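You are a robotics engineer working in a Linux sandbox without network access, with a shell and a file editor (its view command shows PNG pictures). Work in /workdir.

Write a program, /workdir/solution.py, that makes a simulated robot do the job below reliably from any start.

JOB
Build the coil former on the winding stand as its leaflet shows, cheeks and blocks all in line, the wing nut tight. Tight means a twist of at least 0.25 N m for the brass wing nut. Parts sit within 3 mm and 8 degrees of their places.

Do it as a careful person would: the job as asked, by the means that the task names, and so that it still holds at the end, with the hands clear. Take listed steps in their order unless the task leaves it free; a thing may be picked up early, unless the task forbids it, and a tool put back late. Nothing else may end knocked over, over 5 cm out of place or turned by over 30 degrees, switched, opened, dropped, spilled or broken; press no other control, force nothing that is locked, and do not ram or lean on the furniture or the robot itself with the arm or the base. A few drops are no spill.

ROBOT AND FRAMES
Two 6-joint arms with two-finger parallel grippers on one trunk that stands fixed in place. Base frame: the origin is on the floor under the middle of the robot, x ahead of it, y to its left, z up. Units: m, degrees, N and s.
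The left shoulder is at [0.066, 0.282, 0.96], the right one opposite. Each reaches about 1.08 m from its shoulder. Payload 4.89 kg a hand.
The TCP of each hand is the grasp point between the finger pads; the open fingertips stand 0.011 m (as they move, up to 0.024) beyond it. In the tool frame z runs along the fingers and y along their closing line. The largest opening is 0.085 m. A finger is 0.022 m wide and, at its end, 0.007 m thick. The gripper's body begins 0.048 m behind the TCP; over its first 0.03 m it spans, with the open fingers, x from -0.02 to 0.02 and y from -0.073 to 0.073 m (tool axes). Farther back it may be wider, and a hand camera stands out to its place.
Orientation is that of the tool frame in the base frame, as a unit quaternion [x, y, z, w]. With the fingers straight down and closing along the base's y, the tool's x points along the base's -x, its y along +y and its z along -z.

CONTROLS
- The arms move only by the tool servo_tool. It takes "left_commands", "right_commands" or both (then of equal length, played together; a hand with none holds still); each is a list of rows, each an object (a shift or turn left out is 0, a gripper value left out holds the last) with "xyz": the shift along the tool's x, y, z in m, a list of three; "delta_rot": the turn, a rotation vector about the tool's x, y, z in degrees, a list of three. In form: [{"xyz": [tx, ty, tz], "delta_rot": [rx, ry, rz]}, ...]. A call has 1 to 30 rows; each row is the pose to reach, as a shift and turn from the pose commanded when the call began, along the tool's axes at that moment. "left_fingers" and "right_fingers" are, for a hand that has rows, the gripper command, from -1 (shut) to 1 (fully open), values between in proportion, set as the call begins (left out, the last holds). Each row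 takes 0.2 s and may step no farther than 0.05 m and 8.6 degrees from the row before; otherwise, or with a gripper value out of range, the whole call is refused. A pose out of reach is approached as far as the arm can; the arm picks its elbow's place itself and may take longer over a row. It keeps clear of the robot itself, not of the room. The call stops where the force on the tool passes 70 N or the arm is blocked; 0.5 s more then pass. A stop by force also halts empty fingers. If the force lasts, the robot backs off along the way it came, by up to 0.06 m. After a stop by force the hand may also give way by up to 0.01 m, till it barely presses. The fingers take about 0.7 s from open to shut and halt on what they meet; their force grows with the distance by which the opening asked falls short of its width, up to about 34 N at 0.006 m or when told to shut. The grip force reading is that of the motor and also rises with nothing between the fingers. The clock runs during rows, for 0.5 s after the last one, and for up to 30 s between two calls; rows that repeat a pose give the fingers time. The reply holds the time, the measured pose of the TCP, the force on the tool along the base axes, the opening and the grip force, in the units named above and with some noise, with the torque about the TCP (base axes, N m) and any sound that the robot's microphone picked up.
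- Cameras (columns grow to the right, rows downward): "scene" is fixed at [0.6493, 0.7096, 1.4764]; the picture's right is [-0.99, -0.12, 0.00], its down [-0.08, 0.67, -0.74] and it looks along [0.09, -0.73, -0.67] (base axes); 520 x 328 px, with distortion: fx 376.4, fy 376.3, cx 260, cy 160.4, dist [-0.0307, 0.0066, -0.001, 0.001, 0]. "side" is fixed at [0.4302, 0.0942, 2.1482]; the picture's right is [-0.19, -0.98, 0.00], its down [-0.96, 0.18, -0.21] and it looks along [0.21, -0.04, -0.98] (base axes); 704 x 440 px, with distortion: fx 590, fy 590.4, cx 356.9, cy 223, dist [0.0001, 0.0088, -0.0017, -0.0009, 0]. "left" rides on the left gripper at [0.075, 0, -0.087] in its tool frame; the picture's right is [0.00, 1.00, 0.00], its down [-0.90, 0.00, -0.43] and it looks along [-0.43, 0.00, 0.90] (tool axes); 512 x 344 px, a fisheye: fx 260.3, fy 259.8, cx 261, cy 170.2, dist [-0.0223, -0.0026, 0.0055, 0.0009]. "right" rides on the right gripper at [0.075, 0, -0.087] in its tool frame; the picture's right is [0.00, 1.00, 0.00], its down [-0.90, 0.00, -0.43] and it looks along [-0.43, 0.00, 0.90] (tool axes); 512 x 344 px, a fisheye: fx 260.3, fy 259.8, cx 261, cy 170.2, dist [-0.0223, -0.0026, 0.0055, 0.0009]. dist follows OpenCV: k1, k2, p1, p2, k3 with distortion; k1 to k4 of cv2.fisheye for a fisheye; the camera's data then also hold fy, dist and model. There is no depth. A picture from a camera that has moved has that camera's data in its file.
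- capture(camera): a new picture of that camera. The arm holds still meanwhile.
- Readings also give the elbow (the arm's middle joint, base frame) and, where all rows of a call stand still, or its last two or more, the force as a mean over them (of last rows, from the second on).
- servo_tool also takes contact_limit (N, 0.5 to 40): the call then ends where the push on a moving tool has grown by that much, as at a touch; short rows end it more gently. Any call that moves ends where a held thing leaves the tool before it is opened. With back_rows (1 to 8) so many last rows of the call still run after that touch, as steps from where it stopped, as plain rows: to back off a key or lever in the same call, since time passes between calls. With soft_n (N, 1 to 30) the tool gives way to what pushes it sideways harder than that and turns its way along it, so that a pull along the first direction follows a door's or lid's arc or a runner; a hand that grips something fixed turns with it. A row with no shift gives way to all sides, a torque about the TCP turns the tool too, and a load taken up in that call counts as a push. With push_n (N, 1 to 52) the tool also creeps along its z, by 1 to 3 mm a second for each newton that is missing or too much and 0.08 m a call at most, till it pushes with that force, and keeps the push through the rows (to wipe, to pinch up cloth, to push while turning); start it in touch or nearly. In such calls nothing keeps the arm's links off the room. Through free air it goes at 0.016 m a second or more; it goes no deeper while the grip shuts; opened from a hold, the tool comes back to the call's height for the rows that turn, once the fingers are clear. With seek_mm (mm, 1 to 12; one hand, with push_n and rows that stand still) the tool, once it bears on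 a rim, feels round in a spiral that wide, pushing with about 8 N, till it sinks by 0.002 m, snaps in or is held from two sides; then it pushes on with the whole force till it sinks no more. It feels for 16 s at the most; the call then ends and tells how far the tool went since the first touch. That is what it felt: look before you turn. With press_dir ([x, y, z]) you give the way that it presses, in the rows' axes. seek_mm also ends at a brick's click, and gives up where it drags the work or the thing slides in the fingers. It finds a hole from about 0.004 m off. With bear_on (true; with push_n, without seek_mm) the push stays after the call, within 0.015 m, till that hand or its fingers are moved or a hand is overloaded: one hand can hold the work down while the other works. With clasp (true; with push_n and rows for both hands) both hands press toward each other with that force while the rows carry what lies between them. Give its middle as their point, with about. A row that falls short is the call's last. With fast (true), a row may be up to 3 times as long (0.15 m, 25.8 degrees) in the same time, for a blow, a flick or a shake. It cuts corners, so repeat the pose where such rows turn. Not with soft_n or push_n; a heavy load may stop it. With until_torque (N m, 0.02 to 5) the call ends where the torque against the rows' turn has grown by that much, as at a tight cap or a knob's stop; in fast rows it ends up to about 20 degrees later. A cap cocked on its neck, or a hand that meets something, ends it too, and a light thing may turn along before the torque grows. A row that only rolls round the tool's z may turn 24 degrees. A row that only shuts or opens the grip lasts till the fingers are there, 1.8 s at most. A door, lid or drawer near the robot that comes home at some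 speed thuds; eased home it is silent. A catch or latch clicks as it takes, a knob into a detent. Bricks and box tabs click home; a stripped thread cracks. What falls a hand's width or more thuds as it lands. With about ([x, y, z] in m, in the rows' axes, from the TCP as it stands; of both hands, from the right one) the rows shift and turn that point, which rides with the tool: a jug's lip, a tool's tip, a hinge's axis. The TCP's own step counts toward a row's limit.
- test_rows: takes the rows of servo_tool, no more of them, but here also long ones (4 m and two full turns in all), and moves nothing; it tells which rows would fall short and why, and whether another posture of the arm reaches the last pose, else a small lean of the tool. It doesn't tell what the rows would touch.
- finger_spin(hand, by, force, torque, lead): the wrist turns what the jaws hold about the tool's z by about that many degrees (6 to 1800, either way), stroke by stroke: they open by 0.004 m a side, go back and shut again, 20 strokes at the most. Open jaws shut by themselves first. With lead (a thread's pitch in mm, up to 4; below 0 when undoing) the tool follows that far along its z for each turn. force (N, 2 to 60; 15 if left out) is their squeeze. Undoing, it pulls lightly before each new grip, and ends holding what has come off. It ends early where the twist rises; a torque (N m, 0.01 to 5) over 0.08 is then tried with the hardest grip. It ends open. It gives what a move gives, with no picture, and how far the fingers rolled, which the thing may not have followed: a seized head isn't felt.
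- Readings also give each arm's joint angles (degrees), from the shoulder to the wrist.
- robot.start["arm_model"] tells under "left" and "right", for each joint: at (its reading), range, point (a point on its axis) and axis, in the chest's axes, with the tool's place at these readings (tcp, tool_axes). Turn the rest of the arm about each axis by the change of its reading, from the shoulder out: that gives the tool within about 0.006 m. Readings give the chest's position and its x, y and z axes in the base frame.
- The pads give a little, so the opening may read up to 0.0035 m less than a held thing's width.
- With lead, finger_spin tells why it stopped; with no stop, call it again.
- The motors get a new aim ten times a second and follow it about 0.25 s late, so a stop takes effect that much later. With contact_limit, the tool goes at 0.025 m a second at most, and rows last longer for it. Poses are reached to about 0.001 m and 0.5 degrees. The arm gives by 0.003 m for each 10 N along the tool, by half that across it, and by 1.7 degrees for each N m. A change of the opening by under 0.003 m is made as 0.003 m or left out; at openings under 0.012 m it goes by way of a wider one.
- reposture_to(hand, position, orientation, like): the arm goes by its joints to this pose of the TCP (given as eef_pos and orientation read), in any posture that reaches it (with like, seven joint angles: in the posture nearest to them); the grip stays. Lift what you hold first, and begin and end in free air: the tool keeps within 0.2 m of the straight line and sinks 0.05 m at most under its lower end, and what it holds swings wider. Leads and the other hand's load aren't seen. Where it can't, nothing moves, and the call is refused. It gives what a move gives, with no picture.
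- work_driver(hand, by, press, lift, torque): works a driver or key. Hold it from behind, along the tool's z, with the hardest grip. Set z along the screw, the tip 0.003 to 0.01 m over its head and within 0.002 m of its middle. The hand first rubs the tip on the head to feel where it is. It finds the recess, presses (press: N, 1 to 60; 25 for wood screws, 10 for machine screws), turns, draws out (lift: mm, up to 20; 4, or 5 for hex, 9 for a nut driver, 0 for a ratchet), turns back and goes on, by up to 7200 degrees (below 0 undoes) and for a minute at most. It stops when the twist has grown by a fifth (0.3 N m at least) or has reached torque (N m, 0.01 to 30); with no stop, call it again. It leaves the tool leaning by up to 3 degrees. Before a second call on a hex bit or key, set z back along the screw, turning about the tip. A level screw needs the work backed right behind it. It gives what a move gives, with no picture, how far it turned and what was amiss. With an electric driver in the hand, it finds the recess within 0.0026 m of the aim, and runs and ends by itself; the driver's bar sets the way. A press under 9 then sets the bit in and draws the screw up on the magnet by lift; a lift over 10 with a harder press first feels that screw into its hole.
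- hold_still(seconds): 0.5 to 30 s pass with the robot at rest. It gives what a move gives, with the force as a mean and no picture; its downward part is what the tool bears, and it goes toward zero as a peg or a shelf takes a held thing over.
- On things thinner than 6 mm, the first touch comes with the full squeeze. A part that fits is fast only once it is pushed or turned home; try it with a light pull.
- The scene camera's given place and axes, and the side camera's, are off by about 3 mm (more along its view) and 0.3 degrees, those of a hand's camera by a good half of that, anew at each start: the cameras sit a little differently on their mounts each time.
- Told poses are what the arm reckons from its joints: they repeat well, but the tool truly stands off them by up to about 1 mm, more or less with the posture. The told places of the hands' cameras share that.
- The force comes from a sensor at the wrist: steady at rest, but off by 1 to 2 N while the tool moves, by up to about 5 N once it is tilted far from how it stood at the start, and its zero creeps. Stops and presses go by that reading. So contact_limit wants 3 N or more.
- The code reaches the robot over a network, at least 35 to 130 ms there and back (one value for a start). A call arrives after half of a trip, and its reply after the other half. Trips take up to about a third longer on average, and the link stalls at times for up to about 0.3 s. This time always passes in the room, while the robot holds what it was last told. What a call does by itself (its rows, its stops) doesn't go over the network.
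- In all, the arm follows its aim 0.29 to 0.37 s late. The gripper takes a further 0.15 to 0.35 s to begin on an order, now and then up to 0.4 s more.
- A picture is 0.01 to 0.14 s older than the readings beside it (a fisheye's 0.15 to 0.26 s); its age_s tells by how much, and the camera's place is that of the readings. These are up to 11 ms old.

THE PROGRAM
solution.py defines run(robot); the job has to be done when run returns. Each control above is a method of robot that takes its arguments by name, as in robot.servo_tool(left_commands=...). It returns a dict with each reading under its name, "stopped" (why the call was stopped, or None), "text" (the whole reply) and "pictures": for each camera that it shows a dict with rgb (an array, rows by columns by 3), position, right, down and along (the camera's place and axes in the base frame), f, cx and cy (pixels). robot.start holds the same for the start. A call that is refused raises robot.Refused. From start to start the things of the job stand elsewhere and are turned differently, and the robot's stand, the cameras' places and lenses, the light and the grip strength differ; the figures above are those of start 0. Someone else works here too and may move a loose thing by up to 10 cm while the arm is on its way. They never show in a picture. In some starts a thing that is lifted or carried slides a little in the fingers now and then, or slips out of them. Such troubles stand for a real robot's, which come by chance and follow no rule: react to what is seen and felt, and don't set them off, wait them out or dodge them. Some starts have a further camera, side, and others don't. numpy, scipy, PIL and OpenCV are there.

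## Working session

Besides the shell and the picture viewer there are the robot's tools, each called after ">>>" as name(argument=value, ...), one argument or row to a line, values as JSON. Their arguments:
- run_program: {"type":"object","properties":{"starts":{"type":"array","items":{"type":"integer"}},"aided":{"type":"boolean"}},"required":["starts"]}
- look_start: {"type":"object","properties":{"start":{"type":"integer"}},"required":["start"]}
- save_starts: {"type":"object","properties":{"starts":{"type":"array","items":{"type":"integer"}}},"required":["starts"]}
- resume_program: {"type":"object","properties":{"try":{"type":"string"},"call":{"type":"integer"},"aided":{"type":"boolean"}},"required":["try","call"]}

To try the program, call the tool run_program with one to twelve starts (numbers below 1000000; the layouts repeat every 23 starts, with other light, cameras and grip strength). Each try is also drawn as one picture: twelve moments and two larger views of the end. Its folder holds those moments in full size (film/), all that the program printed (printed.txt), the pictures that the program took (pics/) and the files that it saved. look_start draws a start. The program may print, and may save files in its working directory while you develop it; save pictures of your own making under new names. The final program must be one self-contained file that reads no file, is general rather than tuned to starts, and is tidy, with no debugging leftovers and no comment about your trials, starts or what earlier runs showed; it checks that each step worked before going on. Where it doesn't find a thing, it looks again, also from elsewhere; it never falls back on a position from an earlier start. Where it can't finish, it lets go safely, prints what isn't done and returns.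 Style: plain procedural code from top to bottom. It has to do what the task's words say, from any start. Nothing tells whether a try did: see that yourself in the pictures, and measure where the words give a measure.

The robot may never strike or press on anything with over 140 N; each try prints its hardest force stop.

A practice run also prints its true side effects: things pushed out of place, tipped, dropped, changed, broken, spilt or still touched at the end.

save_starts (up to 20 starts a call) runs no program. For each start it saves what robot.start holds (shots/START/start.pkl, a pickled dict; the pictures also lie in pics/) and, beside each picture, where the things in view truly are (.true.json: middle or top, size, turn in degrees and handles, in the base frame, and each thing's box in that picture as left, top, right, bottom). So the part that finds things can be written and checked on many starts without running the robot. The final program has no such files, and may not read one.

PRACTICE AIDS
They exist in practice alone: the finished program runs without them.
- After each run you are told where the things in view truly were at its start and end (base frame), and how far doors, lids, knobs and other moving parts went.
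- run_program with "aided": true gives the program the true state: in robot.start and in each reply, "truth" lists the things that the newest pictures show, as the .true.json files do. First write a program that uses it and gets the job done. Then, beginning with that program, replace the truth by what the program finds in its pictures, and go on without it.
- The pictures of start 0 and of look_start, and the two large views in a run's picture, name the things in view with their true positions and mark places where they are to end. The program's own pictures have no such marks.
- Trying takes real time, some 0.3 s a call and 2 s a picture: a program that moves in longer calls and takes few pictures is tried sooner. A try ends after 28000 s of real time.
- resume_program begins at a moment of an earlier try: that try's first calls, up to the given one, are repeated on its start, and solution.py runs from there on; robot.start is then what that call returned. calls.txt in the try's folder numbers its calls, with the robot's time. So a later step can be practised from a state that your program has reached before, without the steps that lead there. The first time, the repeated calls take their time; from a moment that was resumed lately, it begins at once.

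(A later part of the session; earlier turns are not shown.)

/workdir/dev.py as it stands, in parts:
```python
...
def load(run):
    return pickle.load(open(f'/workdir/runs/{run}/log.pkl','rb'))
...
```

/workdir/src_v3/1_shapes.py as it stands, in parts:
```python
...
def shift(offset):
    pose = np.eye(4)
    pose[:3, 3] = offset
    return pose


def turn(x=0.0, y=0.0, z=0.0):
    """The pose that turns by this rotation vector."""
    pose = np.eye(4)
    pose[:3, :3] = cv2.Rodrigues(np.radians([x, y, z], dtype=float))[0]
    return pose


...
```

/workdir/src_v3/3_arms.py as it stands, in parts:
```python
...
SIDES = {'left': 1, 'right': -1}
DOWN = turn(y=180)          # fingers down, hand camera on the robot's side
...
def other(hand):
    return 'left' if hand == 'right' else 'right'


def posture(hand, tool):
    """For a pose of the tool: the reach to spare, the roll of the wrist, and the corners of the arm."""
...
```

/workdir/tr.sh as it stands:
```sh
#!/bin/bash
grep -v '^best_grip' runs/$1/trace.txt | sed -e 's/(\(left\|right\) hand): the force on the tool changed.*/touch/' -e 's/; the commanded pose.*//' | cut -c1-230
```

>>> run_program(
  starts=[2316,2318,2319,2321,2322,2320,2315,2303,2300,2301,2305,2314],
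)

```text
start 2316: the program ran to its end; ended at 728 s after 302 calls; force stops 0; side effects: none; picture: runs/020_start2316/film.png
truly, at the start (base frame, m): large former cheek middle [0.88, 0.21, 0.75], turned -10.0 degrees; large former block middle [0.75, -0.47, 0.736], turned 94.0 degrees; large former cheek middle [0.707, 0.123, 0.75], turned -8.0 degrees; medium former block middle [0.854, -0.385, 0.736], turned -176.0 degrees; medium former cheek middle [0.722, 0.232, 0.75], turned -6.0 degrees; small former block middle [0.707, -0.025, 0.736], turned 56.0 degrees; small former cheek middle [0.865, 0.101, 0.75], turned -4.0 degrees; steel clamp collar middle [0.871, -0.271, 0.735], turned 99.0 degrees; brass wing nut middle [0.731, -0.294, 0.742], turned 173.0 degrees; ribbed parts board middle [0.794, 0.167, 0.739], turned -98.0 degrees
truly, at the end (base frame, m): large former cheek middle [0.85, -0.09, 0.8], turned -90.0 degrees; large former block middle [0.85, -0.09, 0.791], turned -90.0 degrees; large former cheek middle [0.85, -0.09, 0.782], turned 90.0 degrees; medium former block middle [0.85, -0.09, 0.809], turned 90.0 degrees; medium former cheek middle [0.85, -0.091, 0.818], turned 90.0 degrees; small former block middle [0.85, -0.091, 0.827], turned -90.0 degrees; small former cheek middle [0.85, -0.091, 0.836], turned 90.0 degrees; steel clamp collar middle [0.85, -0.09, 0.844], turned 84.0 degrees; brass wing nut middle [0.85, -0.09, 0.863], turned 107.0 degrees
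truly, parts that move: brown spares mailer left inner wall turns from 90 (shut) to 0 (open) degrees: -0 at the start, -0 to -0 on the way, -0 at the end; brown spares mailer left wall top turns from 90 (shut) to 0 (open) degrees: -0 at the start, -0 to -0 on the way, -0 at the end; brown spares mailer left outer wall turns from 90 (shut) to 0 (open) degrees: -0 at the start, -0 to -0 on the way, -0 at the end; brown spares mailer left back ear turns from 90 (shut) to 0 (open) degrees: 0 at the start, 0 to 0 on the way, 0 at the end; brown spares mailer left front ear turns from 90 (shut) to 0 (open) degrees: -0 at the start, -0 to -0 on the way, -0 at the end
  touch short 0.9 seen 0.71 [-0. -0.  0.] 0.3
  on stand wing nut 0.83 <[ -0.    0.5 128.5] yaw 100.3 tilt 0.0>
  twist 1.08 0
  !! call 293 ['stopped in row 2 (right hand): the held thing left the tool; the commanded pose is now the measured one']
  on stand wing nut 0.85 <[  0.1   0.1 119. ] yaw 16.9 tilt 0.1>
The coil former is built and its wing nut is tight.
calls 302 looks 42 real 650 cpu 42

start 2318: the program ran to its end; ended at 764 s after 322 calls; force stops 0; side effects: none; picture: runs/020_start2318/film.png
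truly, at the start (base frame, m): large former cheek middle [0.923, 0.231, 0.75], turned -5.0 degrees; large former block middle [0.894, -0.251, 0.736], turned 4.0 degrees; large former cheek middle [0.757, 0.131, 0.75], turned -3.0 degrees; medium former block middle [0.931, -0.155, 0.736], turned 109.0 degrees; medium former cheek middle [0.763, 0.24, 0.75], turned -1.0 degrees; small former block middle [0.694, -0.092, 0.736], turned -27.0 degrees; small former cheek middle [0.916, 0.122, 0.75], turned 1.0 degrees; steel clamp collar middle [0.841, -0.434, 0.735], turned -150.0 degrees; brass wing nut middle [0.717, -0.185, 0.742], turned 37.0 degrees; ribbed parts board middle [0.84, 0.181, 0.739], turned -93.0 degrees
truly, at the end (base frame, m): large former cheek middle [0.85, -0.09, 0.8], turned -90.0 degrees; large former block middle [0.85, -0.09, 0.791], turned 90.0 degrees; large former cheek middle [0.85, -0.09, 0.782], turned 90.0 degrees; medium former block middle [0.85, -0.09, 0.809], turned 90.0 degrees; medium former cheek middle [0.85, -0.09, 0.818], turned 90.0 degrees; small former block middle [0.85, -0.09, 0.827], turned -90.0 degrees; small former cheek middle [0.85, -0.09, 0.836], turned 90.0 degrees; steel clamp collar middle [0.85, -0.09, 0.844], turned 4.0 degrees; brass wing nut middle [0.85, -0.09, 0.863], turned 106.0 degrees
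truly, parts that move: brown spares mailer left inner wall turns from 90 (shut) to 0 (open) degrees: -0 at the start, -0 to -0 on the way, -0 at the end; brown spares mailer left wall top turns from 90 (shut) to 0 (open) degrees: -0 at the start, -0 to -0 on the way, -0 at the end; brown spares mailer left outer wall turns from 90 (shut) to 0 (open) degrees: -0 at the start, -0 to -0 on the way, -0 at the end; brown spares mailer left back ear turns from 90 (shut) to 0 (open) degrees: 0 at the start, 0 to 0 on the way, 0 at the end
  touch short -1.3 seen 0.74 [-0.4  0.1  0. ] 0.1
  on stand wing nut 0.82 <[  0.4   0.3 128.9] yaw 99.4 tilt 0.1>
  twist 0.87 0
  !! call 313 ['stopped in row 2 (right hand): the held thing left the tool; the commanded pose is now the measured one']
  on stand wing nut 0.86 <[  0.3   0.3 120.2] yaw 15.6 tilt 0.2>
The coil former is built and its wing nut is tight.
calls 322 looks 43 real 659 cpu 43

start 2319: the program ran to its end; ended at 807 s after 345 calls; force stops 0; side effects: none; picture: runs/020_start2319/film.png
truly, at the start (base frame, m): large former cheek middle [0.831, 0.276, 0.75], turned 20.0 degrees; large former block middle [0.704, -0.035, 0.736], turned 172.0 degrees; large former cheek middle [0.723, 0.115, 0.75], turned 22.0 degrees; medium former block middle [0.839, -0.186, 0.736], turned 158.0 degrees; medium former cheek middle [0.682, 0.217, 0.75], turned 24.0 degrees; small former block middle [0.691, -0.192, 0.736], turned -31.0 degrees; small former cheek middle [0.872, 0.174, 0.75], turned 26.0 degrees; steel clamp collar middle [0.976, 0.009, 0.735], turned -103.0 degrees; brass wing nut middle [0.828, -0.289, 0.742], turned -41.0 degrees
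truly, at the end (base frame, m): large former cheek middle [0.85, 0.01, 0.8], turned 90.0 degrees; large former block middle [0.85, 0.009, 0.791], turned 90.0 degrees; large former cheek middle [0.85, 0.01, 0.782], turned 90.0 degrees; medium former block middle [0.85, 0.01, 0.809], turned -90.0 degrees; medium former cheek middle [0.85, 0.01, 0.818], turned 90.0 degrees; small former block middle [0.85, 0.009, 0.827], turned -90.0 degrees; small former cheek middle [0.85, 0.01, 0.836], turned -90.0 degrees; steel clamp collar middle [0.85, 0.01, 0.844], turned -130.0 degrees; brass wing nut middle [0.85, 0.01, 0.863], turned 119.0 degrees
truly, parts that move: brown spares mailer left inner wall turns from 90 (shut) to 0 (open) degrees: -0 at the start, -0 to -0 on the way, -0 at the end; brown spares mailer left wall top turns from 90 (shut) to 0 (open) degrees: -0 at the start, -0 to -0 on the way, -0 at the end; brown spares mailer left outer wall turns from 90 (shut) to 0 (open) degrees: -0 at the start, -0 to -0 on the way, -0 at the end; brown spares mailer left back ear turns from 90 (shut) to 0 (open) degrees: 0 at the start, 0 to 0 on the way, 0 at the end
  * relocate ['small block'] 174
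  touch short 0.5 seen 0.79 [-0.2 -0.1 -0.1] 0.5
  on stand wing nut 0.78 <[  0.    0.4 128.5] yaw 99.9 tilt 0.1>
  twist 0.61 0
  !! call 334 ['stopped in row 2 (left hand): the held thing left the tool; the commanded pose is now the measured one']
  on stand wing nut 0.79 <[ -0.3   0.4 119.4] yaw 29.0 tilt 0.1>
The coil former is built and its wing nut is tight.
calls 345 looks 53 real 688 cpu 60

start 2321: the program ran to its end; ended at 753 s after 306 calls; force stops 0; side effects: none; picture: runs/020_start2321/film.png
truly, at the start (base frame, m): large former cheek middle [0.964, 0.304, 0.75], turned -11.0 degrees; large former block middle [0.816, -0.303, 0.736], turned -156.0 degrees; large former cheek middle [0.789, 0.222, 0.75], turned -9.0 degrees; medium former block middle [0.729, -0.068, 0.736], turned -133.0 degrees; medium former cheek middle [0.807, 0.33, 0.75], turned -7.0 degrees; small former block middle [0.928, -0.159, 0.736], turned 127.0 degrees; small former cheek middle [0.946, 0.196, 0.75], turned -5.0 degrees; steel clamp collar middle [0.846, -0.182, 0.735], turned 17.0 degrees; brass wing nut middle [0.708, -0.196, 0.742], turned 168.0 degrees; ribbed parts board middle [0.877, 0.263, 0.739], turned -99.0 degrees
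truly, at the end (base frame, m): large former cheek middle [0.9, 0.06, 0.8], turned -89.0 degrees; large former block middle [0.9, 0.06, 0.791], turned -90.0 degrees; large former cheek middle [0.9, 0.06, 0.782], turned 90.0 degrees; medium former block middle [0.9, 0.06, 0.809], turned -90.0 degrees; medium former cheek middle [0.9, 0.06, 0.818], turned 90.0 degrees; small former block middle [0.9, 0.06, 0.827], turned -90.0 degrees; small former cheek middle [0.9, 0.06, 0.836], turned -90.0 degrees; steel clamp collar middle [0.9, 0.06, 0.844], turned -23.0 degrees; brass wing nut middle [0.9, 0.06, 0.863], turned -69.0 degrees
truly, parts that move: brown spares mailer left inner wall turns from 90 (shut) to 0 (open) degrees: -0 at the start, -0 to -0 on the way, -0 at the end; brown spares mailer left wall top turns from 90 (shut) to 0 (open) degrees: -0 at the start, -0 to -0 on the way, -0 at the end; brown spares mailer left outer wall turns from 90 (shut) to 0 (open) degrees: -0 at the start, -0 to -0 on the way, -0 at the end; brown spares mailer left back ear turns from 90 (shut) to 0 (open) degrees: 0 at the start, 0 to 0 on the way, 0 at the end; brown spares mailer left front ear turns from 90 (shut) to 0 (open) degrees: -0 at the start, -0 to -0 on the way, -0 at the end
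  !! call 78 ['heard: thud', 'stopped in row 6 (right hand): the held thing left the tool; the commanded pose is now the measured one']
  * put_down ['right'] 79
  * relocate ['large block'] 82
  touch short -1.1 seen 0.84 [ 0.   0.6 -0. ] 0.1
  on stand wing nut 0.90 <[  0.4   0.1 127.9] yaw 80.3 tilt 0.1>
  twist 0.82 0
  !! call 295 ['stopped in row 2 (left hand): the held thing left the tool; the commanded pose is now the measured one']
  on stand wing nut 0.84 <[  0.3  -0.1 119.9] yaw 21.0 tilt 0.1>
The coil former is built and its wing nut is tight.
calls 306 looks 43 real 654 cpu 45

start 2322: the program ran to its end; ended at 499 s after 210 calls; force stops 0; side effects: cf nut is still touched; picture: runs/020_start2322/film.png
truly, at the start (base frame, m): large former cheek middle [0.876, 0.277, 0.75], turned -7.0 degrees; large former block middle [0.831, -0.378, 0.736], turned -4.0 degrees; large former cheek middle [0.707, 0.181, 0.75], turned -5.0 degrees; medium former block middle [0.773, -0.06, 0.736], turned -79.0 degrees; medium former cheek middle [0.717, 0.29, 0.75], turned -3.0 degrees; small former block middle [0.783, -0.233, 0.736], turned 48.0 degrees; small former cheek middle [0.867, 0.167, 0.75], turned -1.0 degrees; steel clamp collar middle [0.764, 0.045, 0.735], turned 98.0 degrees; brass wing nut middle [0.678, -0.268, 0.742], turned -71.0 degrees; ribbed parts board middle [0.792, 0.229, 0.739], turned -95.0 degrees
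truly, at the end (base frame, m): large former cheek middle [0.85, 0.01, 0.8], turned -90.0 degrees; large former block middle [0.85, 0.009, 0.791], turned -90.0 degrees; large former cheek middle [0.85, 0.009, 0.782], turned 90.0 degrees; medium former block middle [0.85, 0.01, 0.809], turned -90.0 degrees; medium former cheek middle [0.85, 0.009, 0.818], turned 90.0 degrees; small former block middle [0.85, 0.01, 0.827], turned 90.0 degrees; small former cheek middle [0.85, 0.009, 0.836], turned 89.0 degrees; steel clamp collar middle [0.85, 0.01, 0.843], turned -130.0 degrees; brass wing nut middle [0.678, -0.269, 0.902], turned -72.0 degrees; blue bearing carton middle [0.73, -0.47, 0.738], turned -82.0 degrees; red seal carton middle [0.88, -0.5, 0.74], turned -102.0 degrees; brown spares mailer left inner wall middle [0.745, -0.577, 0.731], turned to -0.0 degrees (shut 90.0, open 0.0); brown spares mailer left wall top middle [0.745, -0.61, 0.731], turned to -0.0 degrees (shut 90.0, open 0.0); brown spares mailer left outer wall middle [0.745, -0.645, 0.731], turned to -0.0 degrees (shut 90.0, open 0.0); brown spares mailer left front ear middle [0.663, -0.658, 0.731], turned to -0.0 degrees (shut 90.0, open 0.0)
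truly, parts that move: brown spares mailer left inner wall turns from 90 (shut) to 0 (open) degrees: -0 at the start, -0 to -0 on the way, -0 at the end; brown spares mailer left wall top turns from 90 (shut) to 0 (open) degrees: -0 at the start, -0 to -0 on the way, -0 at the end; brown spares mailer left outer wall turns from 90 (shut) to 0 (open) degrees: -0 at the start, -0 to -0 on the way, -0 at the end; brown spares mailer left lid wing turns from 90 (shut) to 0 (open) degrees: 0 at the start, 0 to 0 on the way, 0 at the end; brown spares mailer left back ear turns from 90 (shut) to 0 (open) degrees: 0 at the start, 0 to 0 on the way, 0 at the end; brown spares mailer left front ear turns from 90 (shut) to 0 (open) degrees: -0 at the start, -0 to -0 on the way, -0 at the end
Stopped: row 1 steps farther than a row can; nothing moved. Not done: mounting the wing nut, tightening the wing nut.
The hand could not be taken clear: row 1 steps farther than a row can; nothing moved.
calls 210 looks 37 real 506 cpu 41

start 2320: the program ran to its end; ended at 758 s after 310 calls; force stops 0; side effects: none; picture: runs/020_start2320/film.png
truly, at the start (base frame, m): large former cheek middle [0.38, 0.139, 0.75], turned 72.0 degrees; large former block middle [0.621, -0.088, 0.736], turned -162.0 degrees; large former cheek middle [0.44, -0.046, 0.75], turned 74.0 degrees; medium former block middle [0.772, 0.176, 0.736], turned 90.0 degrees; medium former cheek middle [0.335, -0.015, 0.75], turned 76.0 degrees; small former block middle [0.733, -0.068, 0.736], turned 28.0 degrees; small former cheek middle [0.485, 0.108, 0.75], turned 78.0 degrees; steel clamp collar middle [0.768, 0.047, 0.735], turned -113.0 degrees; brass wing nut middle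 [0.926, 0.036, 0.742], turned 135.0 degrees; coil former leaflet middle [0.587, 0.37, 0.863], turned 6.0 degrees
truly, at the end (base frame, m): large former cheek middle [0.64, 0.1, 0.782], turned 180.0 degrees; large former block middle [0.64, 0.1, 0.791], turned 0.0 degrees; large former cheek middle [0.64, 0.1, 0.8], turned 179.0 degrees; medium former block middle [0.64, 0.1, 0.809], turned 180.0 degrees; medium former cheek middle [0.64, 0.1, 0.818], turned 179.0 degrees; small former block middle [0.64, 0.1, 0.827], turned 179.0 degrees; small former cheek middle [0.64, 0.1, 0.836], turned 179.0 degrees; steel clamp collar middle [0.64, 0.1, 0.844], turned -40.0 degrees; brass wing nut middle [0.64, 0.1, 0.863], turned -155.0 degrees; coil former leaflet middle [0.587, 0.37, 0.863], turned 6.0 degrees
truly, parts that move: brown spares mailer left inner wall turns from 90 (shut) to 0 (open) degrees: -0 at the start, -0 to -0 on the way, -0 at the end; brown spares mailer left wall top turns from 90 (shut) to 0 (open) degrees: -0 at the start, -0 to -0 on the way, -0 at the end; brown spares mailer left outer wall turns from 90 (shut) to 0 (open) degrees: -0 at the start, -0 to -0 on the way, -0 at the end
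  * put_down ['right'] 203
  touch short 1.7 seen 0.73 [ 0.1 -0.   0.1] 0.4
  on stand wing nut 0.81 <[ -0.3  -0.2 129.3] yaw 99.8 tilt 0.1>
  twist 0.65 0
  !! call 301 ['stopped in row 2 (left hand): the held thing left the tool; the commanded pose is now the measured one']
  on stand wing nut 0.83 <[ -0.2  -0.4 120. ] yaw 24.7 tilt 0.2>
The coil former is built and its wing nut is tight.
calls 310 looks 44 real 667 cpu 43

start 2315: the program ran to its end; ended at 736 s after 308 calls; force stops 0; side effects: none; picture: runs/020_start2315/film.png
truly, at the start (base frame, m): large former cheek middle [0.959, 0.265, 0.75], turned -19.0 degrees; large former block middle [0.84, -0.142, 0.736], turned -56.0 degrees; large former cheek middle [0.774, 0.207, 0.75], turned -17.0 degrees; medium former block middle [0.727, -0.258, 0.736], turned -113.0 degrees; medium former cheek middle [0.806, 0.312, 0.75], turned -15.0 degrees; small former block middle [0.716, 0.005, 0.736], turned 50.0 degrees; small former cheek middle [0.927, 0.16, 0.75], turned -13.0 degrees; steel clamp collar middle [0.802, -0.007, 0.735], turned -19.0 degrees; brass wing nut middle [0.828, -0.267, 0.742], turned -48.0 degrees
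truly, at the end (base frame, m): large former cheek middle [0.9, 0.01, 0.8], turned -90.0 degrees; large former block middle [0.9, 0.009, 0.791], turned 90.0 degrees; large former cheek middle [0.9, 0.01, 0.782], turned 90.0 degrees; medium former block middle [0.9, 0.009, 0.809], turned 89.0 degrees; medium former cheek middle [0.9, 0.009, 0.818], turned 90.0 degrees; small former block middle [0.9, 0.01, 0.827], turned 90.0 degrees; small former cheek middle [0.9, 0.009, 0.836], turned -90.0 degrees; steel clamp collar middle [0.9, 0.01, 0.844], turned -47.0 degrees; brass wing nut middle [0.9, 0.01, 0.863], turned 63.0 degrees
truly, parts that move: brown spares mailer left inner wall turns from 90 (shut) to 0 (open) degrees: -0 at the start, -0 to -0 on the way, -0 at the end; brown spares mailer left wall top turns from 90 (shut) to 0 (open) degrees: -0 at the start, -0 to -0 on the way, -0 at the end; brown spares mailer left outer wall turns from 90 (shut) to 0 (open) degrees: -0 at the start, -0 to -0 on the way, -0 at the end; brown spares mailer left front ear turns from 90 (shut) to 0 (open) degrees: -0 at the start, -0 to -0 on the way, -0 at the end; brown spares mailer left back ear turns from 90 (shut) to 0 (open) degrees: 0 at the start, 0 to 0 on the way, 0 at the end
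  * relocate ['large block'] 82
  touch short -0.8 seen 0.79 [-0.2  0.1 -0. ] 0.8
  on stand wing nut 0.83 <[  0.2   0.5 127.9] yaw 78.7 tilt 0.0>
  twist 0.57 0
  !! call 299 ['stopped in row 2 (left hand): the held thing left the tool; the commanded pose is now the measured one']
  on stand wing nut 0.81 <[  0.    0.5 119.3] yaw 153.3 tilt 0.1>
The coil former is built and its wing nut is tight.
calls 308 looks 44 real 632 cpu 43

start 2303: the program ran to its end; ended at 893 s after 370 calls; force stops 0; side effects: none; picture: runs/020_start2303/film.png
truly, at the start (base frame, m): large former cheek middle [0.357, 0.101, 0.75], turned 93.0 degrees; large former block middle [0.817, 0.165, 0.736], turned -1.0 degrees; large former cheek middle [0.481, -0.049, 0.75], turned 95.0 degrees; medium former block middle [0.943, 0.137, 0.736], turned 9.0 degrees; medium former cheek middle [0.371, -0.059, 0.75], turned 97.0 degrees; small former block middle [0.611, -0.028, 0.736], turned -102.0 degrees; small former cheek middle [0.467, 0.11, 0.75], turned 99.0 degrees; steel clamp collar middle [0.836, -0.082, 0.735], turned -150.0 degrees; brass wing nut middle [0.82, 0.247, 0.742], turned -81.0 degrees; coil former leaflet middle [0.533, 0.33, 0.863], turned -4.0 degrees; ribbed parts board middle [0.419, 0.026, 0.739], turned 5.0 degrees
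truly, at the end (base frame, m): large former cheek middle [0.64, 0.1, 0.8], turned -180.0 degrees; large former block middle [0.64, 0.1, 0.791], turned -180.0 degrees; large former cheek middle [0.64, 0.1, 0.782], turned -179.0 degrees; medium former block middle [0.64, 0.1, 0.809], turned -179.0 degrees; medium former cheek middle [0.64, 0.1, 0.818], turned -179.0 degrees; small former block middle [0.64, 0.1, 0.827], turned 1.0 degrees; small former cheek middle [0.64, 0.1, 0.836], turned -179.0 degrees; steel clamp collar middle [0.64, 0.1, 0.844], turned 131.0 degrees; brass wing nut middle [0.64, 0.1, 0.863], turned 111.0 degrees; coil former leaflet middle [0.533, 0.33, 0.863], turned -4.0 degrees
truly, parts that move: brown spares mailer left inner wall turns from 90 (shut) to 0 (open) degrees: -0 at the start, -0 to -0 on the way, -0 at the end; brown spares mailer left back ear turns from 90 (shut) to 0 (open) degrees: 0 at the start, 0 to 0 on the way, 0 at the end; brown spares mailer left lid wing turns from 90 (shut) to 0 (open) degrees: 0 at the start, 0 to 0 on the way, 0 at the end; brown spares mailer left wall top turns from 90 (shut) to 0 (open) degrees: -0 at the start, -0 to -0 on the way, -0 at the end
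  * drag ['medium block'] 148
  * relocate ['medium block'] 151
  * drag ['wing nut'] 256
  * relocate ['wing nut'] 260
  touch short -0.0 seen 0.70 [-0.8 -0.2  0.1] 2.7
  on stand wing nut 0.78 <[ -0.6  -0.8 127.9] yaw 12.5 tilt 0.1>
  twist 1.0 0
  !! call 361 ['stopped in row 2 (left hand): the held thing left the tool; the commanded pose is now the measured one']
  on stand wing nut 0.83 <[ -0.3  -0.6 118.9] yaw 111.0 tilt 0.2>
The coil former is built and its wing nut is tight.
calls 370 looks 51 real 761 cpu 57

start 2300: the program ran to its end; ended at 734 s after 304 calls; force stops 0; side effects: none; picture: runs/020_start2300/film.png
truly, at the start (base frame, m): large former cheek middle [0.828, 0.29, 0.75], turned 1.0 degrees; large former block middle [0.769, -0.127, 0.736], turned 180.0 degrees; large former cheek middle [0.673, 0.173, 0.75], turned 3.0 degrees; medium former block middle [0.697, 0.003, 0.736], turned 42.0 degrees; medium former cheek middle [0.669, 0.283, 0.75], turned 5.0 degrees; small former block middle [0.94, -0.088, 0.736], turned -147.0 degrees; small former cheek middle [0.833, 0.18, 0.75], turned 7.0 degrees; steel clamp collar middle [0.695, -0.224, 0.735], turned -35.0 degrees; brass wing nut middle [0.81, -0.296, 0.742], turned -75.0 degrees; ribbed parts board middle [0.751, 0.232, 0.739], turned -87.0 degrees
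truly, at the end (base frame, m): large former cheek middle [0.85, 0.01, 0.782], turned 90.0 degrees; large former block middle [0.85, 0.01, 0.791], turned 90.0 degrees; large former cheek middle [0.85, 0.01, 0.8], turned 90.0 degrees; medium former block middle [0.85, 0.01, 0.809], turned 91.0 degrees; medium former cheek middle [0.85, 0.01, 0.818], turned 91.0 degrees; small former block middle [0.85, 0.01, 0.827], turned -90.0 degrees; small former cheek middle [0.85, 0.01, 0.836], turned 90.0 degrees; steel clamp collar middle [0.85, 0.01, 0.844], turned 4.0 degrees; brass wing nut middle [0.85, 0.01, 0.863], turned 106.0 degrees
truly, parts that move: brown spares mailer left inner wall turns from 90 (shut) to 0 (open) degrees: -0 at the start, -0 to -0 on the way, -0 at the end; brown spares mailer left wall top turns from 90 (shut) to 0 (open) degrees: -0 at the start, -0 to -0 on the way, -0 at the end; brown spares mailer left outer wall turns from 90 (shut) to 0 (open) degrees: -0 at the start, -0 to -0 on the way, -0 at the end; brown spares mailer left back ear turns from 90 (shut) to 0 (open) degrees: 0 at the start, 0 to 0 on the way, 0 at the end; brown spares mailer left front ear turns from 90 (shut) to 0 (open) degrees: -0 at the start, -0 to -0 on the way, -0 at the end
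  touch short 1.1 seen 0.84 [0.3 0.5 0.1] 1.9
  on stand wing nut 0.80 <[  0.2   0.3 129.6] yaw 99.7 tilt 0.1>
  twist 0.67 0
  !! call 293 ['stopped in row 2 (left hand): the held thing left the tool; the commanded pose is now the measured one']
  on stand wing nut 0.83 <[  0.3   0.4 119.8] yaw 15.3 tilt 0.0>
The coil former is built and its wing nut is tight.
calls 304 looks 43 real 637 cpu 45

start 2301: the program ran to its end; ended at 794 s after 314 calls; force stops 0; side effects: none; picture: runs/020_start2301/film.png
truly, at the start (base frame, m): large former cheek middle [0.876, 0.254, 0.75], turned -22.0 degrees; large former block middle [0.831, -0.135, 0.736], turned -91.0 degrees; large former cheek middle [0.688, 0.207, 0.75], turned -20.0 degrees; medium former block middle [0.942, -0.164, 0.736], turned -5.0 degrees; medium former cheek middle [0.726, 0.31, 0.75], turned -18.0 degrees; small former block middle [0.765, -0.039, 0.736], turned 158.0 degrees; small former cheek middle [0.838, 0.151, 0.75], turned -16.0 degrees; steel clamp collar middle [0.745, -0.216, 0.735], turned 77.0 degrees; brass wing nut middle [0.891, -0.323, 0.742], turned 48.0 degrees; ribbed parts board middle [0.782, 0.23, 0.739], turned -110.0 degrees
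truly, at the end (base frame, m): large former cheek middle [0.85, 0.01, 0.8], turned -90.0 degrees; large former block middle [0.85, 0.009, 0.791], turned 90.0 degrees; large former cheek middle [0.85, 0.01, 0.782], turned 90.0 degrees; medium former block middle [0.85, 0.009, 0.809], turned 90.0 degrees; medium former cheek middle [0.85, 0.01, 0.818], turned 90.0 degrees; small former block middle [0.85, 0.009, 0.827], turned -90.0 degrees; small former cheek middle [0.85, 0.009, 0.836], turned 90.0 degrees; steel clamp collar middle [0.85, 0.01, 0.844], turned -20.0 degrees; brass wing nut middle [0.85, 0.01, 0.863], turned 164.0 degrees
truly, parts that move: brown spares mailer left inner wall turns from 90 (shut) to 0 (open) degrees: -0 at the start, -0 to -0 on the way, -0 at the end; brown spares mailer left wall top turns from 90 (shut) to 0 (open) degrees: -0 at the start, -0 to -0 on the way, -0 at the end; brown spares mailer left outer wall turns from 90 (shut) to 0 (open) degrees: -0 at the start, -0 to -0 on the way, -0 at the end; brown spares mailer left lid wing turns from 90 (shut) to 0 (open) degrees: 0 at the start, 0 to 0 on the way, 0 at the end; brown spares mailer left back ear turns from 90 (shut) to 0 (open) degrees: 0 at the start, 0 to 0 on the way, 0 at the end
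  * relocate ['large block'] 85
  touch short -0.1 seen 0.74 [-0.3  0.5 -0. ] 0.7
  on stand wing nut 0.80 <[  0.3   0.5 127.8] yaw 99.7 tilt 0.1>
  !! call 303 ['stopped in row 3 (left hand): the held thing left the tool; the commanded pose is now the measured one']
  twist 0.57 1
  !! call 304 ['stopped in row 2 (left hand): the held thing left the tool; the commanded pose is now the measured one']
  on stand wing nut 0.85 <[  0.2   0.3 119.3] yaw 73.5 tilt 0.1>
The coil former is built and its wing nut is tight.
calls 314 looks 45 real 675 cpu 46

start 2305: the program ran to its end; ended at 728 s after 302 calls; force stops 0; side effects: none; picture: runs/020_start2305/film.png
truly, at the start (base frame, m): large former cheek middle [0.845, 0.277, 0.75], turned 25.0 degrees; large former block middle [1.009, -0.265, 0.736], turned 124.0 degrees; large former cheek middle [0.752, 0.106, 0.75], turned 27.0 degrees; medium former block middle [0.775, -0.213, 0.736], turned 92.0 degrees; medium former cheek middle [0.702, 0.205, 0.75], turned 29.0 degrees; small former block middle [0.687, -0.104, 0.736], turned 52.0 degrees; small former cheek middle [0.895, 0.179, 0.75], turned 31.0 degrees; steel clamp collar middle [0.818, -0.109, 0.735], turned -38.0 degrees; brass wing nut middle [0.834, -0.232, 0.742], turned -74.0 degrees
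truly, at the end (base frame, m): large former cheek middle [0.85, 0.01, 0.8], turned -90.0 degrees; large former block middle [0.85, 0.01, 0.791], turned -90.0 degrees; large former cheek middle [0.85, 0.009, 0.782], turned 90.0 degrees; medium former block middle [0.85, 0.01, 0.809], turned 90.0 degrees; medium former cheek middle [0.85, 0.01, 0.818], turned 90.0 degrees; small former block middle [0.85, 0.01, 0.827], turned 90.0 degrees; small former cheek middle [0.85, 0.01, 0.836], turned -91.0 degrees; steel clamp collar middle [0.85, 0.01, 0.844], turned -40.0 degrees; brass wing nut middle [0.85, 0.01, 0.863], turned 107.0 degrees
truly, parts that move: brown spares mailer left inner wall turns from 90 (shut) to 0 (open) degrees: -0 at the start, -0 to -0 on the way, -0 at the end; brown spares mailer left wall top turns from 90 (shut) to 0 (open) degrees: -0 at the start, -0 to -0 on the way, -0 at the end; brown spares mailer left lid wing turns from 90 (shut) to 0 (open) degrees: 0 at the start, 0 to 0 on the way, 0 at the end; brown spares mailer left back ear turns from 90 (shut) to 0 (open) degrees: 0 at the start, 0 to 0 on the way, 0 at the end; brown spares mailer left outer wall turns from 90 (shut) to 0 (open) degrees: -0 at the start, -0 to -0 on the way, -0 at the end
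  touch short 0.2 seen 0.75 [-0.1 -0.5  0.1] 0.2
  on stand wing nut 0.78 <[ -0.    0.  127.9] yaw 99.3 tilt 0.2>
  twist 0.76 0
  !! call 291 ['stopped in row 2 (left hand): the held thing left the tool; the commanded pose is now the measured one']
  on stand wing nut 0.81 <[ -0.1   0.2 119.6] yaw 17.1 tilt 0.1>
The coil former is built and its wing nut is tight.
calls 302 looks 43 real 638 cpu 43

start 2314: the program ran to its end; ended at 802 s after 340 calls; force stops 0; side effects: none; picture: runs/020_start2314/film.png
truly, at the start (base frame, m): large former cheek middle [0.9, 0.142, 0.75], turned 3.0 degrees; large former block middle [0.783, -0.262, 0.736], turned 13.0 degrees; large former cheek middle [0.75, 0.019, 0.75], turned 5.0 degrees; medium former block middle [0.676, -0.235, 0.736], turned -112.0 degrees; medium former cheek middle [0.74, 0.128, 0.75], turned 7.0 degrees; small former block middle [0.768, -0.399, 0.736], turned -26.0 degrees; small former cheek middle [0.909, 0.033, 0.75], turned 9.0 degrees; steel clamp collar middle [0.933, -0.163, 0.735], turned 77.0 degrees; brass wing nut middle [0.817, -0.174, 0.742], turned -6.0 degrees
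truly, at the end (base frame, m): large former cheek middle [0.85, -0.091, 0.8], turned 90.0 degrees; large former block middle [0.85, -0.09, 0.791], turned -90.0 degrees; large former cheek middle [0.85, -0.09, 0.782], turned -90.0 degrees; medium former block middle [0.85, -0.09, 0.809], turned 90.0 degrees; medium former cheek middle [0.85, -0.09, 0.818], turned 90.0 degrees; small former block middle [0.85, -0.09, 0.827], turned -90.0 degrees; small former cheek middle [0.85, -0.09, 0.836], turned 90.0 degrees; steel clamp collar middle [0.85, -0.09, 0.844], turned 85.0 degrees; brass wing nut middle [0.85, -0.09, 0.863], turned 105.0 degrees
truly, parts that move: brown spares mailer left inner wall turns from 90 (shut) to 0 (open) degrees: -0 at the start, -0 to -0 on the way, -0 at the end; brown spares mailer left wall top turns from 90 (shut) to 0 (open) degrees: -0 at the start, -0 to -0 on the way, -0 at the end; brown spares mailer left outer wall turns from 90 (shut) to 0 (open) degrees: -0 at the start, -0 to -0 on the way, -0 at the end; brown spares mailer left back ear turns from 90 (shut) to 0 (open) degrees: 0 at the start, 0 to 0 on the way, 0 at the end; brown spares mailer left front ear turns from 90 (shut) to 0 (open) degrees: -0 at the start, -0 to -0 on the way, -0 at the end
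  touch short -1.0 seen 0.81 [-0.5 -0.2 -0. ] 0.6
  on stand wing nut 0.84 <[ -0.2   0.9 129. ] yaw 99.7 tilt 0.0>
  twist 0.86 0
  !! call 331 ['stopped in row 2 (right hand): the held thing left the tool; the commanded pose is now the measured one']
  on stand wing nut 0.87 <[ -0.2   0.8 119.9] yaw 14.9 tilt 0.1>
The coil former is built and its wing nut is tight.
calls 340 looks 45 real 677 cpu 44
```

```bash
cd /workdir && ./tr.sh 020_start2322 | tail -12; tail -5 runs/020_start2322/calls.txt | cut -c1-700; ls runs/020_start2322
```

```text
   [call 200] t 489.1 left 3 [0.6665, -0.2732, 0.7544] F [-1.4, -1.2, 0.9] T [0.08, -0.07, 0.06] gap 0.0536 33.7 j7 61.9 
set_gap(left) @200 -> 0.0536
pick(wing nut) @201 -> left
   [call 202] t 492.4 left 23 [0.6661, -0.2736, 0.9164] F [-1.3, -1.3, 0.0] T [0.11, -0.06, 0.04] gap 0.0536 33.0 j7 62.0 left hand out of reach, approached as far as the arm can: row 4 (row 4: the arm would meet the other arm; sh
   [look 36 call 204] left ['deliver', 'f', 'inspect_grip']
  wing nut left lean 40: seen 0.82 0.82 change [-0.8  0.4  0.7] [-0.7  0.2 -1.2] y [0.4]
inspect_grip(left) @204 -> True
   [call 205] t 494.7 left 30 [0.666, -0.2737, 0.9161] F [-1.6, -1.4, 0.0] T [0.11, -0.08, 0.03] gap 0.0536 33.8 j7 62.0 left hand out of reach, approached as far as the arm can: row 1 (row 1: the arm would meet the other arm; sho
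   [call 207] t 496.1 left 3 [0.6659, -0.2737, 0.9161] F [-1.7, -1.4, -0.2] T [0.12, -0.11, 0.03] gap 0.0536 33.5 j7 62.0 
set_gap(left) @207 -> 0.0536
   [call 208] t 497.2 left 10 [0.666, -0.2737, 0.9161] F [-1.7, -1.4, 0.0] T [0.12, -0.1, 0.04] gap 0.0536 33.7 j7 62.0 left hand out of reach, approached as far as the arm can: row 1 (row 1: the arm would meet the other arm; shor
   [call 209] t 498.4 left 30 [0.6661, -0.2736, 0.9151] F [-1.3, -1.2, 0.4] T [0.1, -0.03, 0.03] gap 0.0536 33.8 j7 61.3 left hand out of reach, approached as far as the arm can: row 2 (row 2: the arm would meet the other arm; sho
204 493.7 s capture
205 494.7 s servo_tool
206 496.1 s servo_tool
207 497.2 s servo_tool
208 498.4 s servo_tool
calls.txt
film
film.png
job_112.pkl
job_128.pkl
job_144.pkl
job_160.pkl
job_177.pkl
job_193.pkl
job_59.pkl
job_77.pkl
job_94.pkl
log.pkl
pics
printed.txt
solution.py
trace.txt
```

```bash
cd /workdir && grep -h 'call 202' runs/020_start2322/trace.txt; grep -l 'out of reach' runs/0*/trace.txt; grep -h 'out of reach' runs/01[89]*/trace.txt runs/020*/trace.txt | sed 's/F \[.*j7//' | cut -c1-260 | head -30
```

```text
   [call 202] t 492.4 left 23 [0.6661, -0.2736, 0.9164] F [-1.3, -1.3, 0.0] T [0.11, -0.06, 0.04] gap 0.0536 33.0 j7 62.0 left hand out of reach, approached as far as the arm can: row 4 (row 4: the arm would meet the other arm; short by 0.004 m and 0.0 degrees)
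runs/020_start2322/trace.txt
   [call 202] t 492.4 left 23 [0.6661, -0.2736, 0.9164]  62.0 left hand out of reach, approached as far as the arm can: row 4 (row 4: the arm would meet the other arm; short by 0.004 m and 0.0 degrees)
   [call 205] t 494.7 left 30 [0.666, -0.2737, 0.9161]  62.0 left hand out of reach, approached as far as the arm can: row 1 (row 1: the arm would meet the other arm; short by 0.006 m and 2.0 degrees)
   [call 208] t 497.2 left 10 [0.666, -0.2737, 0.9161]  62.0 left hand out of reach, approached as far as the arm can: row 1 (row 1: the arm would meet the other arm; short by 0.015 m and 7.0 degrees)
   [call 209] t 498.4 left 30 [0.6661, -0.2736, 0.9151]  61.3 left hand out of reach, approached as far as the arm can: row 2 (row 2: the arm would meet the other arm; short by 0.003 m and 1.0 degrees)
```

View /workdir/runs/020_start2322/film.png

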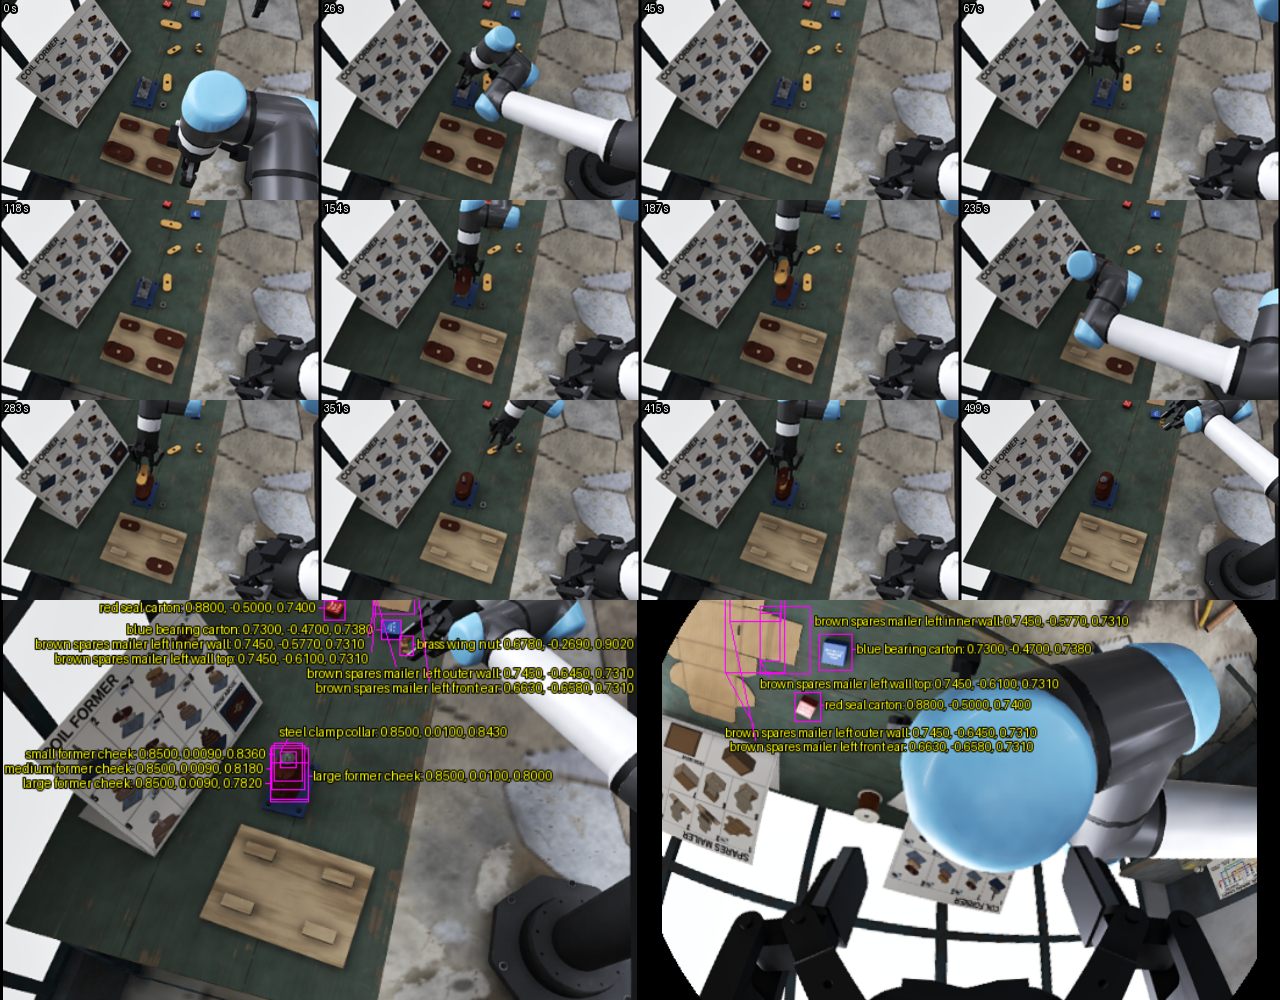

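```bash
cd /workdir && cat > t.py <<'EOF'
exec(open('dev.py').read())
from scipy.spatial.distance import cdist
def parked(hand): return shift([0.52, 0.33 * SIDES[hand], 1.17]) @ turn(z=-30 * SIDES[hand]) @ turn(y=-30) @ DOWN
def pts(hand,tool):
    c=np.vstack([posture(hand,tool)[2],tool[:3,3]]); return np.linspace(c[:-1],c[1:],9).reshape(-1,3)
print(posture('right',parked('right'))[2]); print(posture('left',parked('left'))[2])
L=load('020_start2322'); e=L[36]; print(posture('left',e['tool'])[2], e['tool'][:3,3])
A,B=pts('left',e['tool']),pts('right',parked('right')); d=cdist(A,B); i,j=np.unravel_index(d.argmin(),d.shape); print(d.min(),A[i],B[j], cdist(A[:,:2],B[:,:2]).min())
R=[]
for run in sorted(glob.glob('runs/01[568]*')+glob.glob('runs/020*')):
    run=os.path.basename(run)
    for i,e in enumerate(load(run)):
        if e['tool'] is not None and 'find_stand' not in e['who']:
            h=e['camera']; A,B=pts(h,e['tool']),pts(other(h),parked(other(h)))
            R.append((round(cdist(A[:,:2],B[:,:2]).min(),3),round(cdist(A,B).min(),3),run,i,h,e['who'][-2:],e['tool'][:3,3]))
R.sort(key=lambda r:r[0])
for r in R[:22]: print(*r)
print(np.percentile([r[0] for r in R],[1,2,5,10,25,50]))
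EOF
python3 t.py
```

```text
[[ 0.1  -0.3   0.96]
 [-0.05 -0.25  1.36]
 [-0.09 -0.37  1.36]
 [ 0.29 -0.49  1.34]
 [ 0.33 -0.36  1.34]
 [ 0.42 -0.39  1.38]]
[[ 0.1   0.3   0.96]
 [-0.05  0.25  1.36]
 [-0.09  0.37  1.36]
 [ 0.29  0.49  1.34]
 [ 0.33  0.36  1.34]
 [ 0.42  0.39  1.38]]
[[-0.04  0.34  0.96]
 [ 0.21  0.05  1.15]
 [ 0.31  0.13  1.15]
 [ 0.56 -0.17  1.07]
 [ 0.46 -0.25  1.07]
 [ 0.52 -0.32  1.1 ]] [ 0.67 -0.27  0.92]
0.06788512240318395 [ 0.52 -0.32  1.1 ] [ 0.52 -0.33  1.17] 0.007930525430607356
0.008 0.068 020_start2322 36 left ['f', 'inspect_grip'] [ 0.67 -0.27  0.92]
0.011 0.197 020_start2322 35 left ['approach', 'lies_still'] [ 0.67 -0.27  0.79]
0.106 0.161 018_start2301 40 right ['f', 'drag'] [0.63 0.29 0.82]
0.109 0.163 018_start2301 38 right ['f', 'drag'] [0.63 0.28 0.83]
0.115 0.197 020_start2316 27 right ['approach', 'lies_still'] [0.71 0.23 0.8 ]
0.124 0.221 015_start3 22 left ['pick', 'approach'] [ 0.48 -0.05  0.8 ]
0.125 0.223 015_start15 22 right ['pick', 'approach'] [0.77 0.21 0.8 ]
0.126 0.166 018_start2314 52 left ['f', 'drag'] [ 0.57 -0.21  0.82]
0.127 0.225 020_start2303 20 left ['approach', 'lies_still'] [ 0.48 -0.05  0.8 ]
0.132 0.236 016_start1 63 left ['pick', 'approach'] [ 0.74 -0.16  0.79]
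0.133 0.21 016_start2 21 right ['pick', 'approach'] [0.73 0.21 0.8 ]
0.151 0.22 020_start2322 19 right ['approach', 'lies_still'] [0.7  0.18 0.8 ]
0.165 0.197 018_start2301 42 right ['f', 'drag'] [0.57 0.17 0.82]
0.172 0.255 015_start20 21 left ['pick', 'approach'] [ 0.44 -0.05  0.8 ]
0.175 0.263 020_start2320 37 left ['approach', 'lies_still'] [ 0.64 -0.08  0.79]
0.184 0.266 015_start20 39 left ['pick', 'approach'] [ 0.65 -0.06  0.79]
0.184 0.197 018_start2301 44 right ['f', 'drag'] [0.55 0.15 0.86]
0.187 0.254 015_start3 40 left ['pick', 'approach'] [ 0.37 -0.06  0.8 ]
0.189 0.252 015_start3 42 left ['pick', 'approach'] [ 0.61 -0.03  0.79]
0.189 0.253 020_start2303 35 left ['approach', 'lies_still'] [ 0.61 -0.03  0.79]
0.191 0.255 020_start2303 33 left ['approach', 'lies_still'] [ 0.37 -0.06  0.8 ]
0.194 0.253 020_start2320 24 left ['approach', 'lies_still'] [ 0.44 -0.05  0.8 ]
[0.18 0.22 0.27 0.33 0.41 0.47]
```

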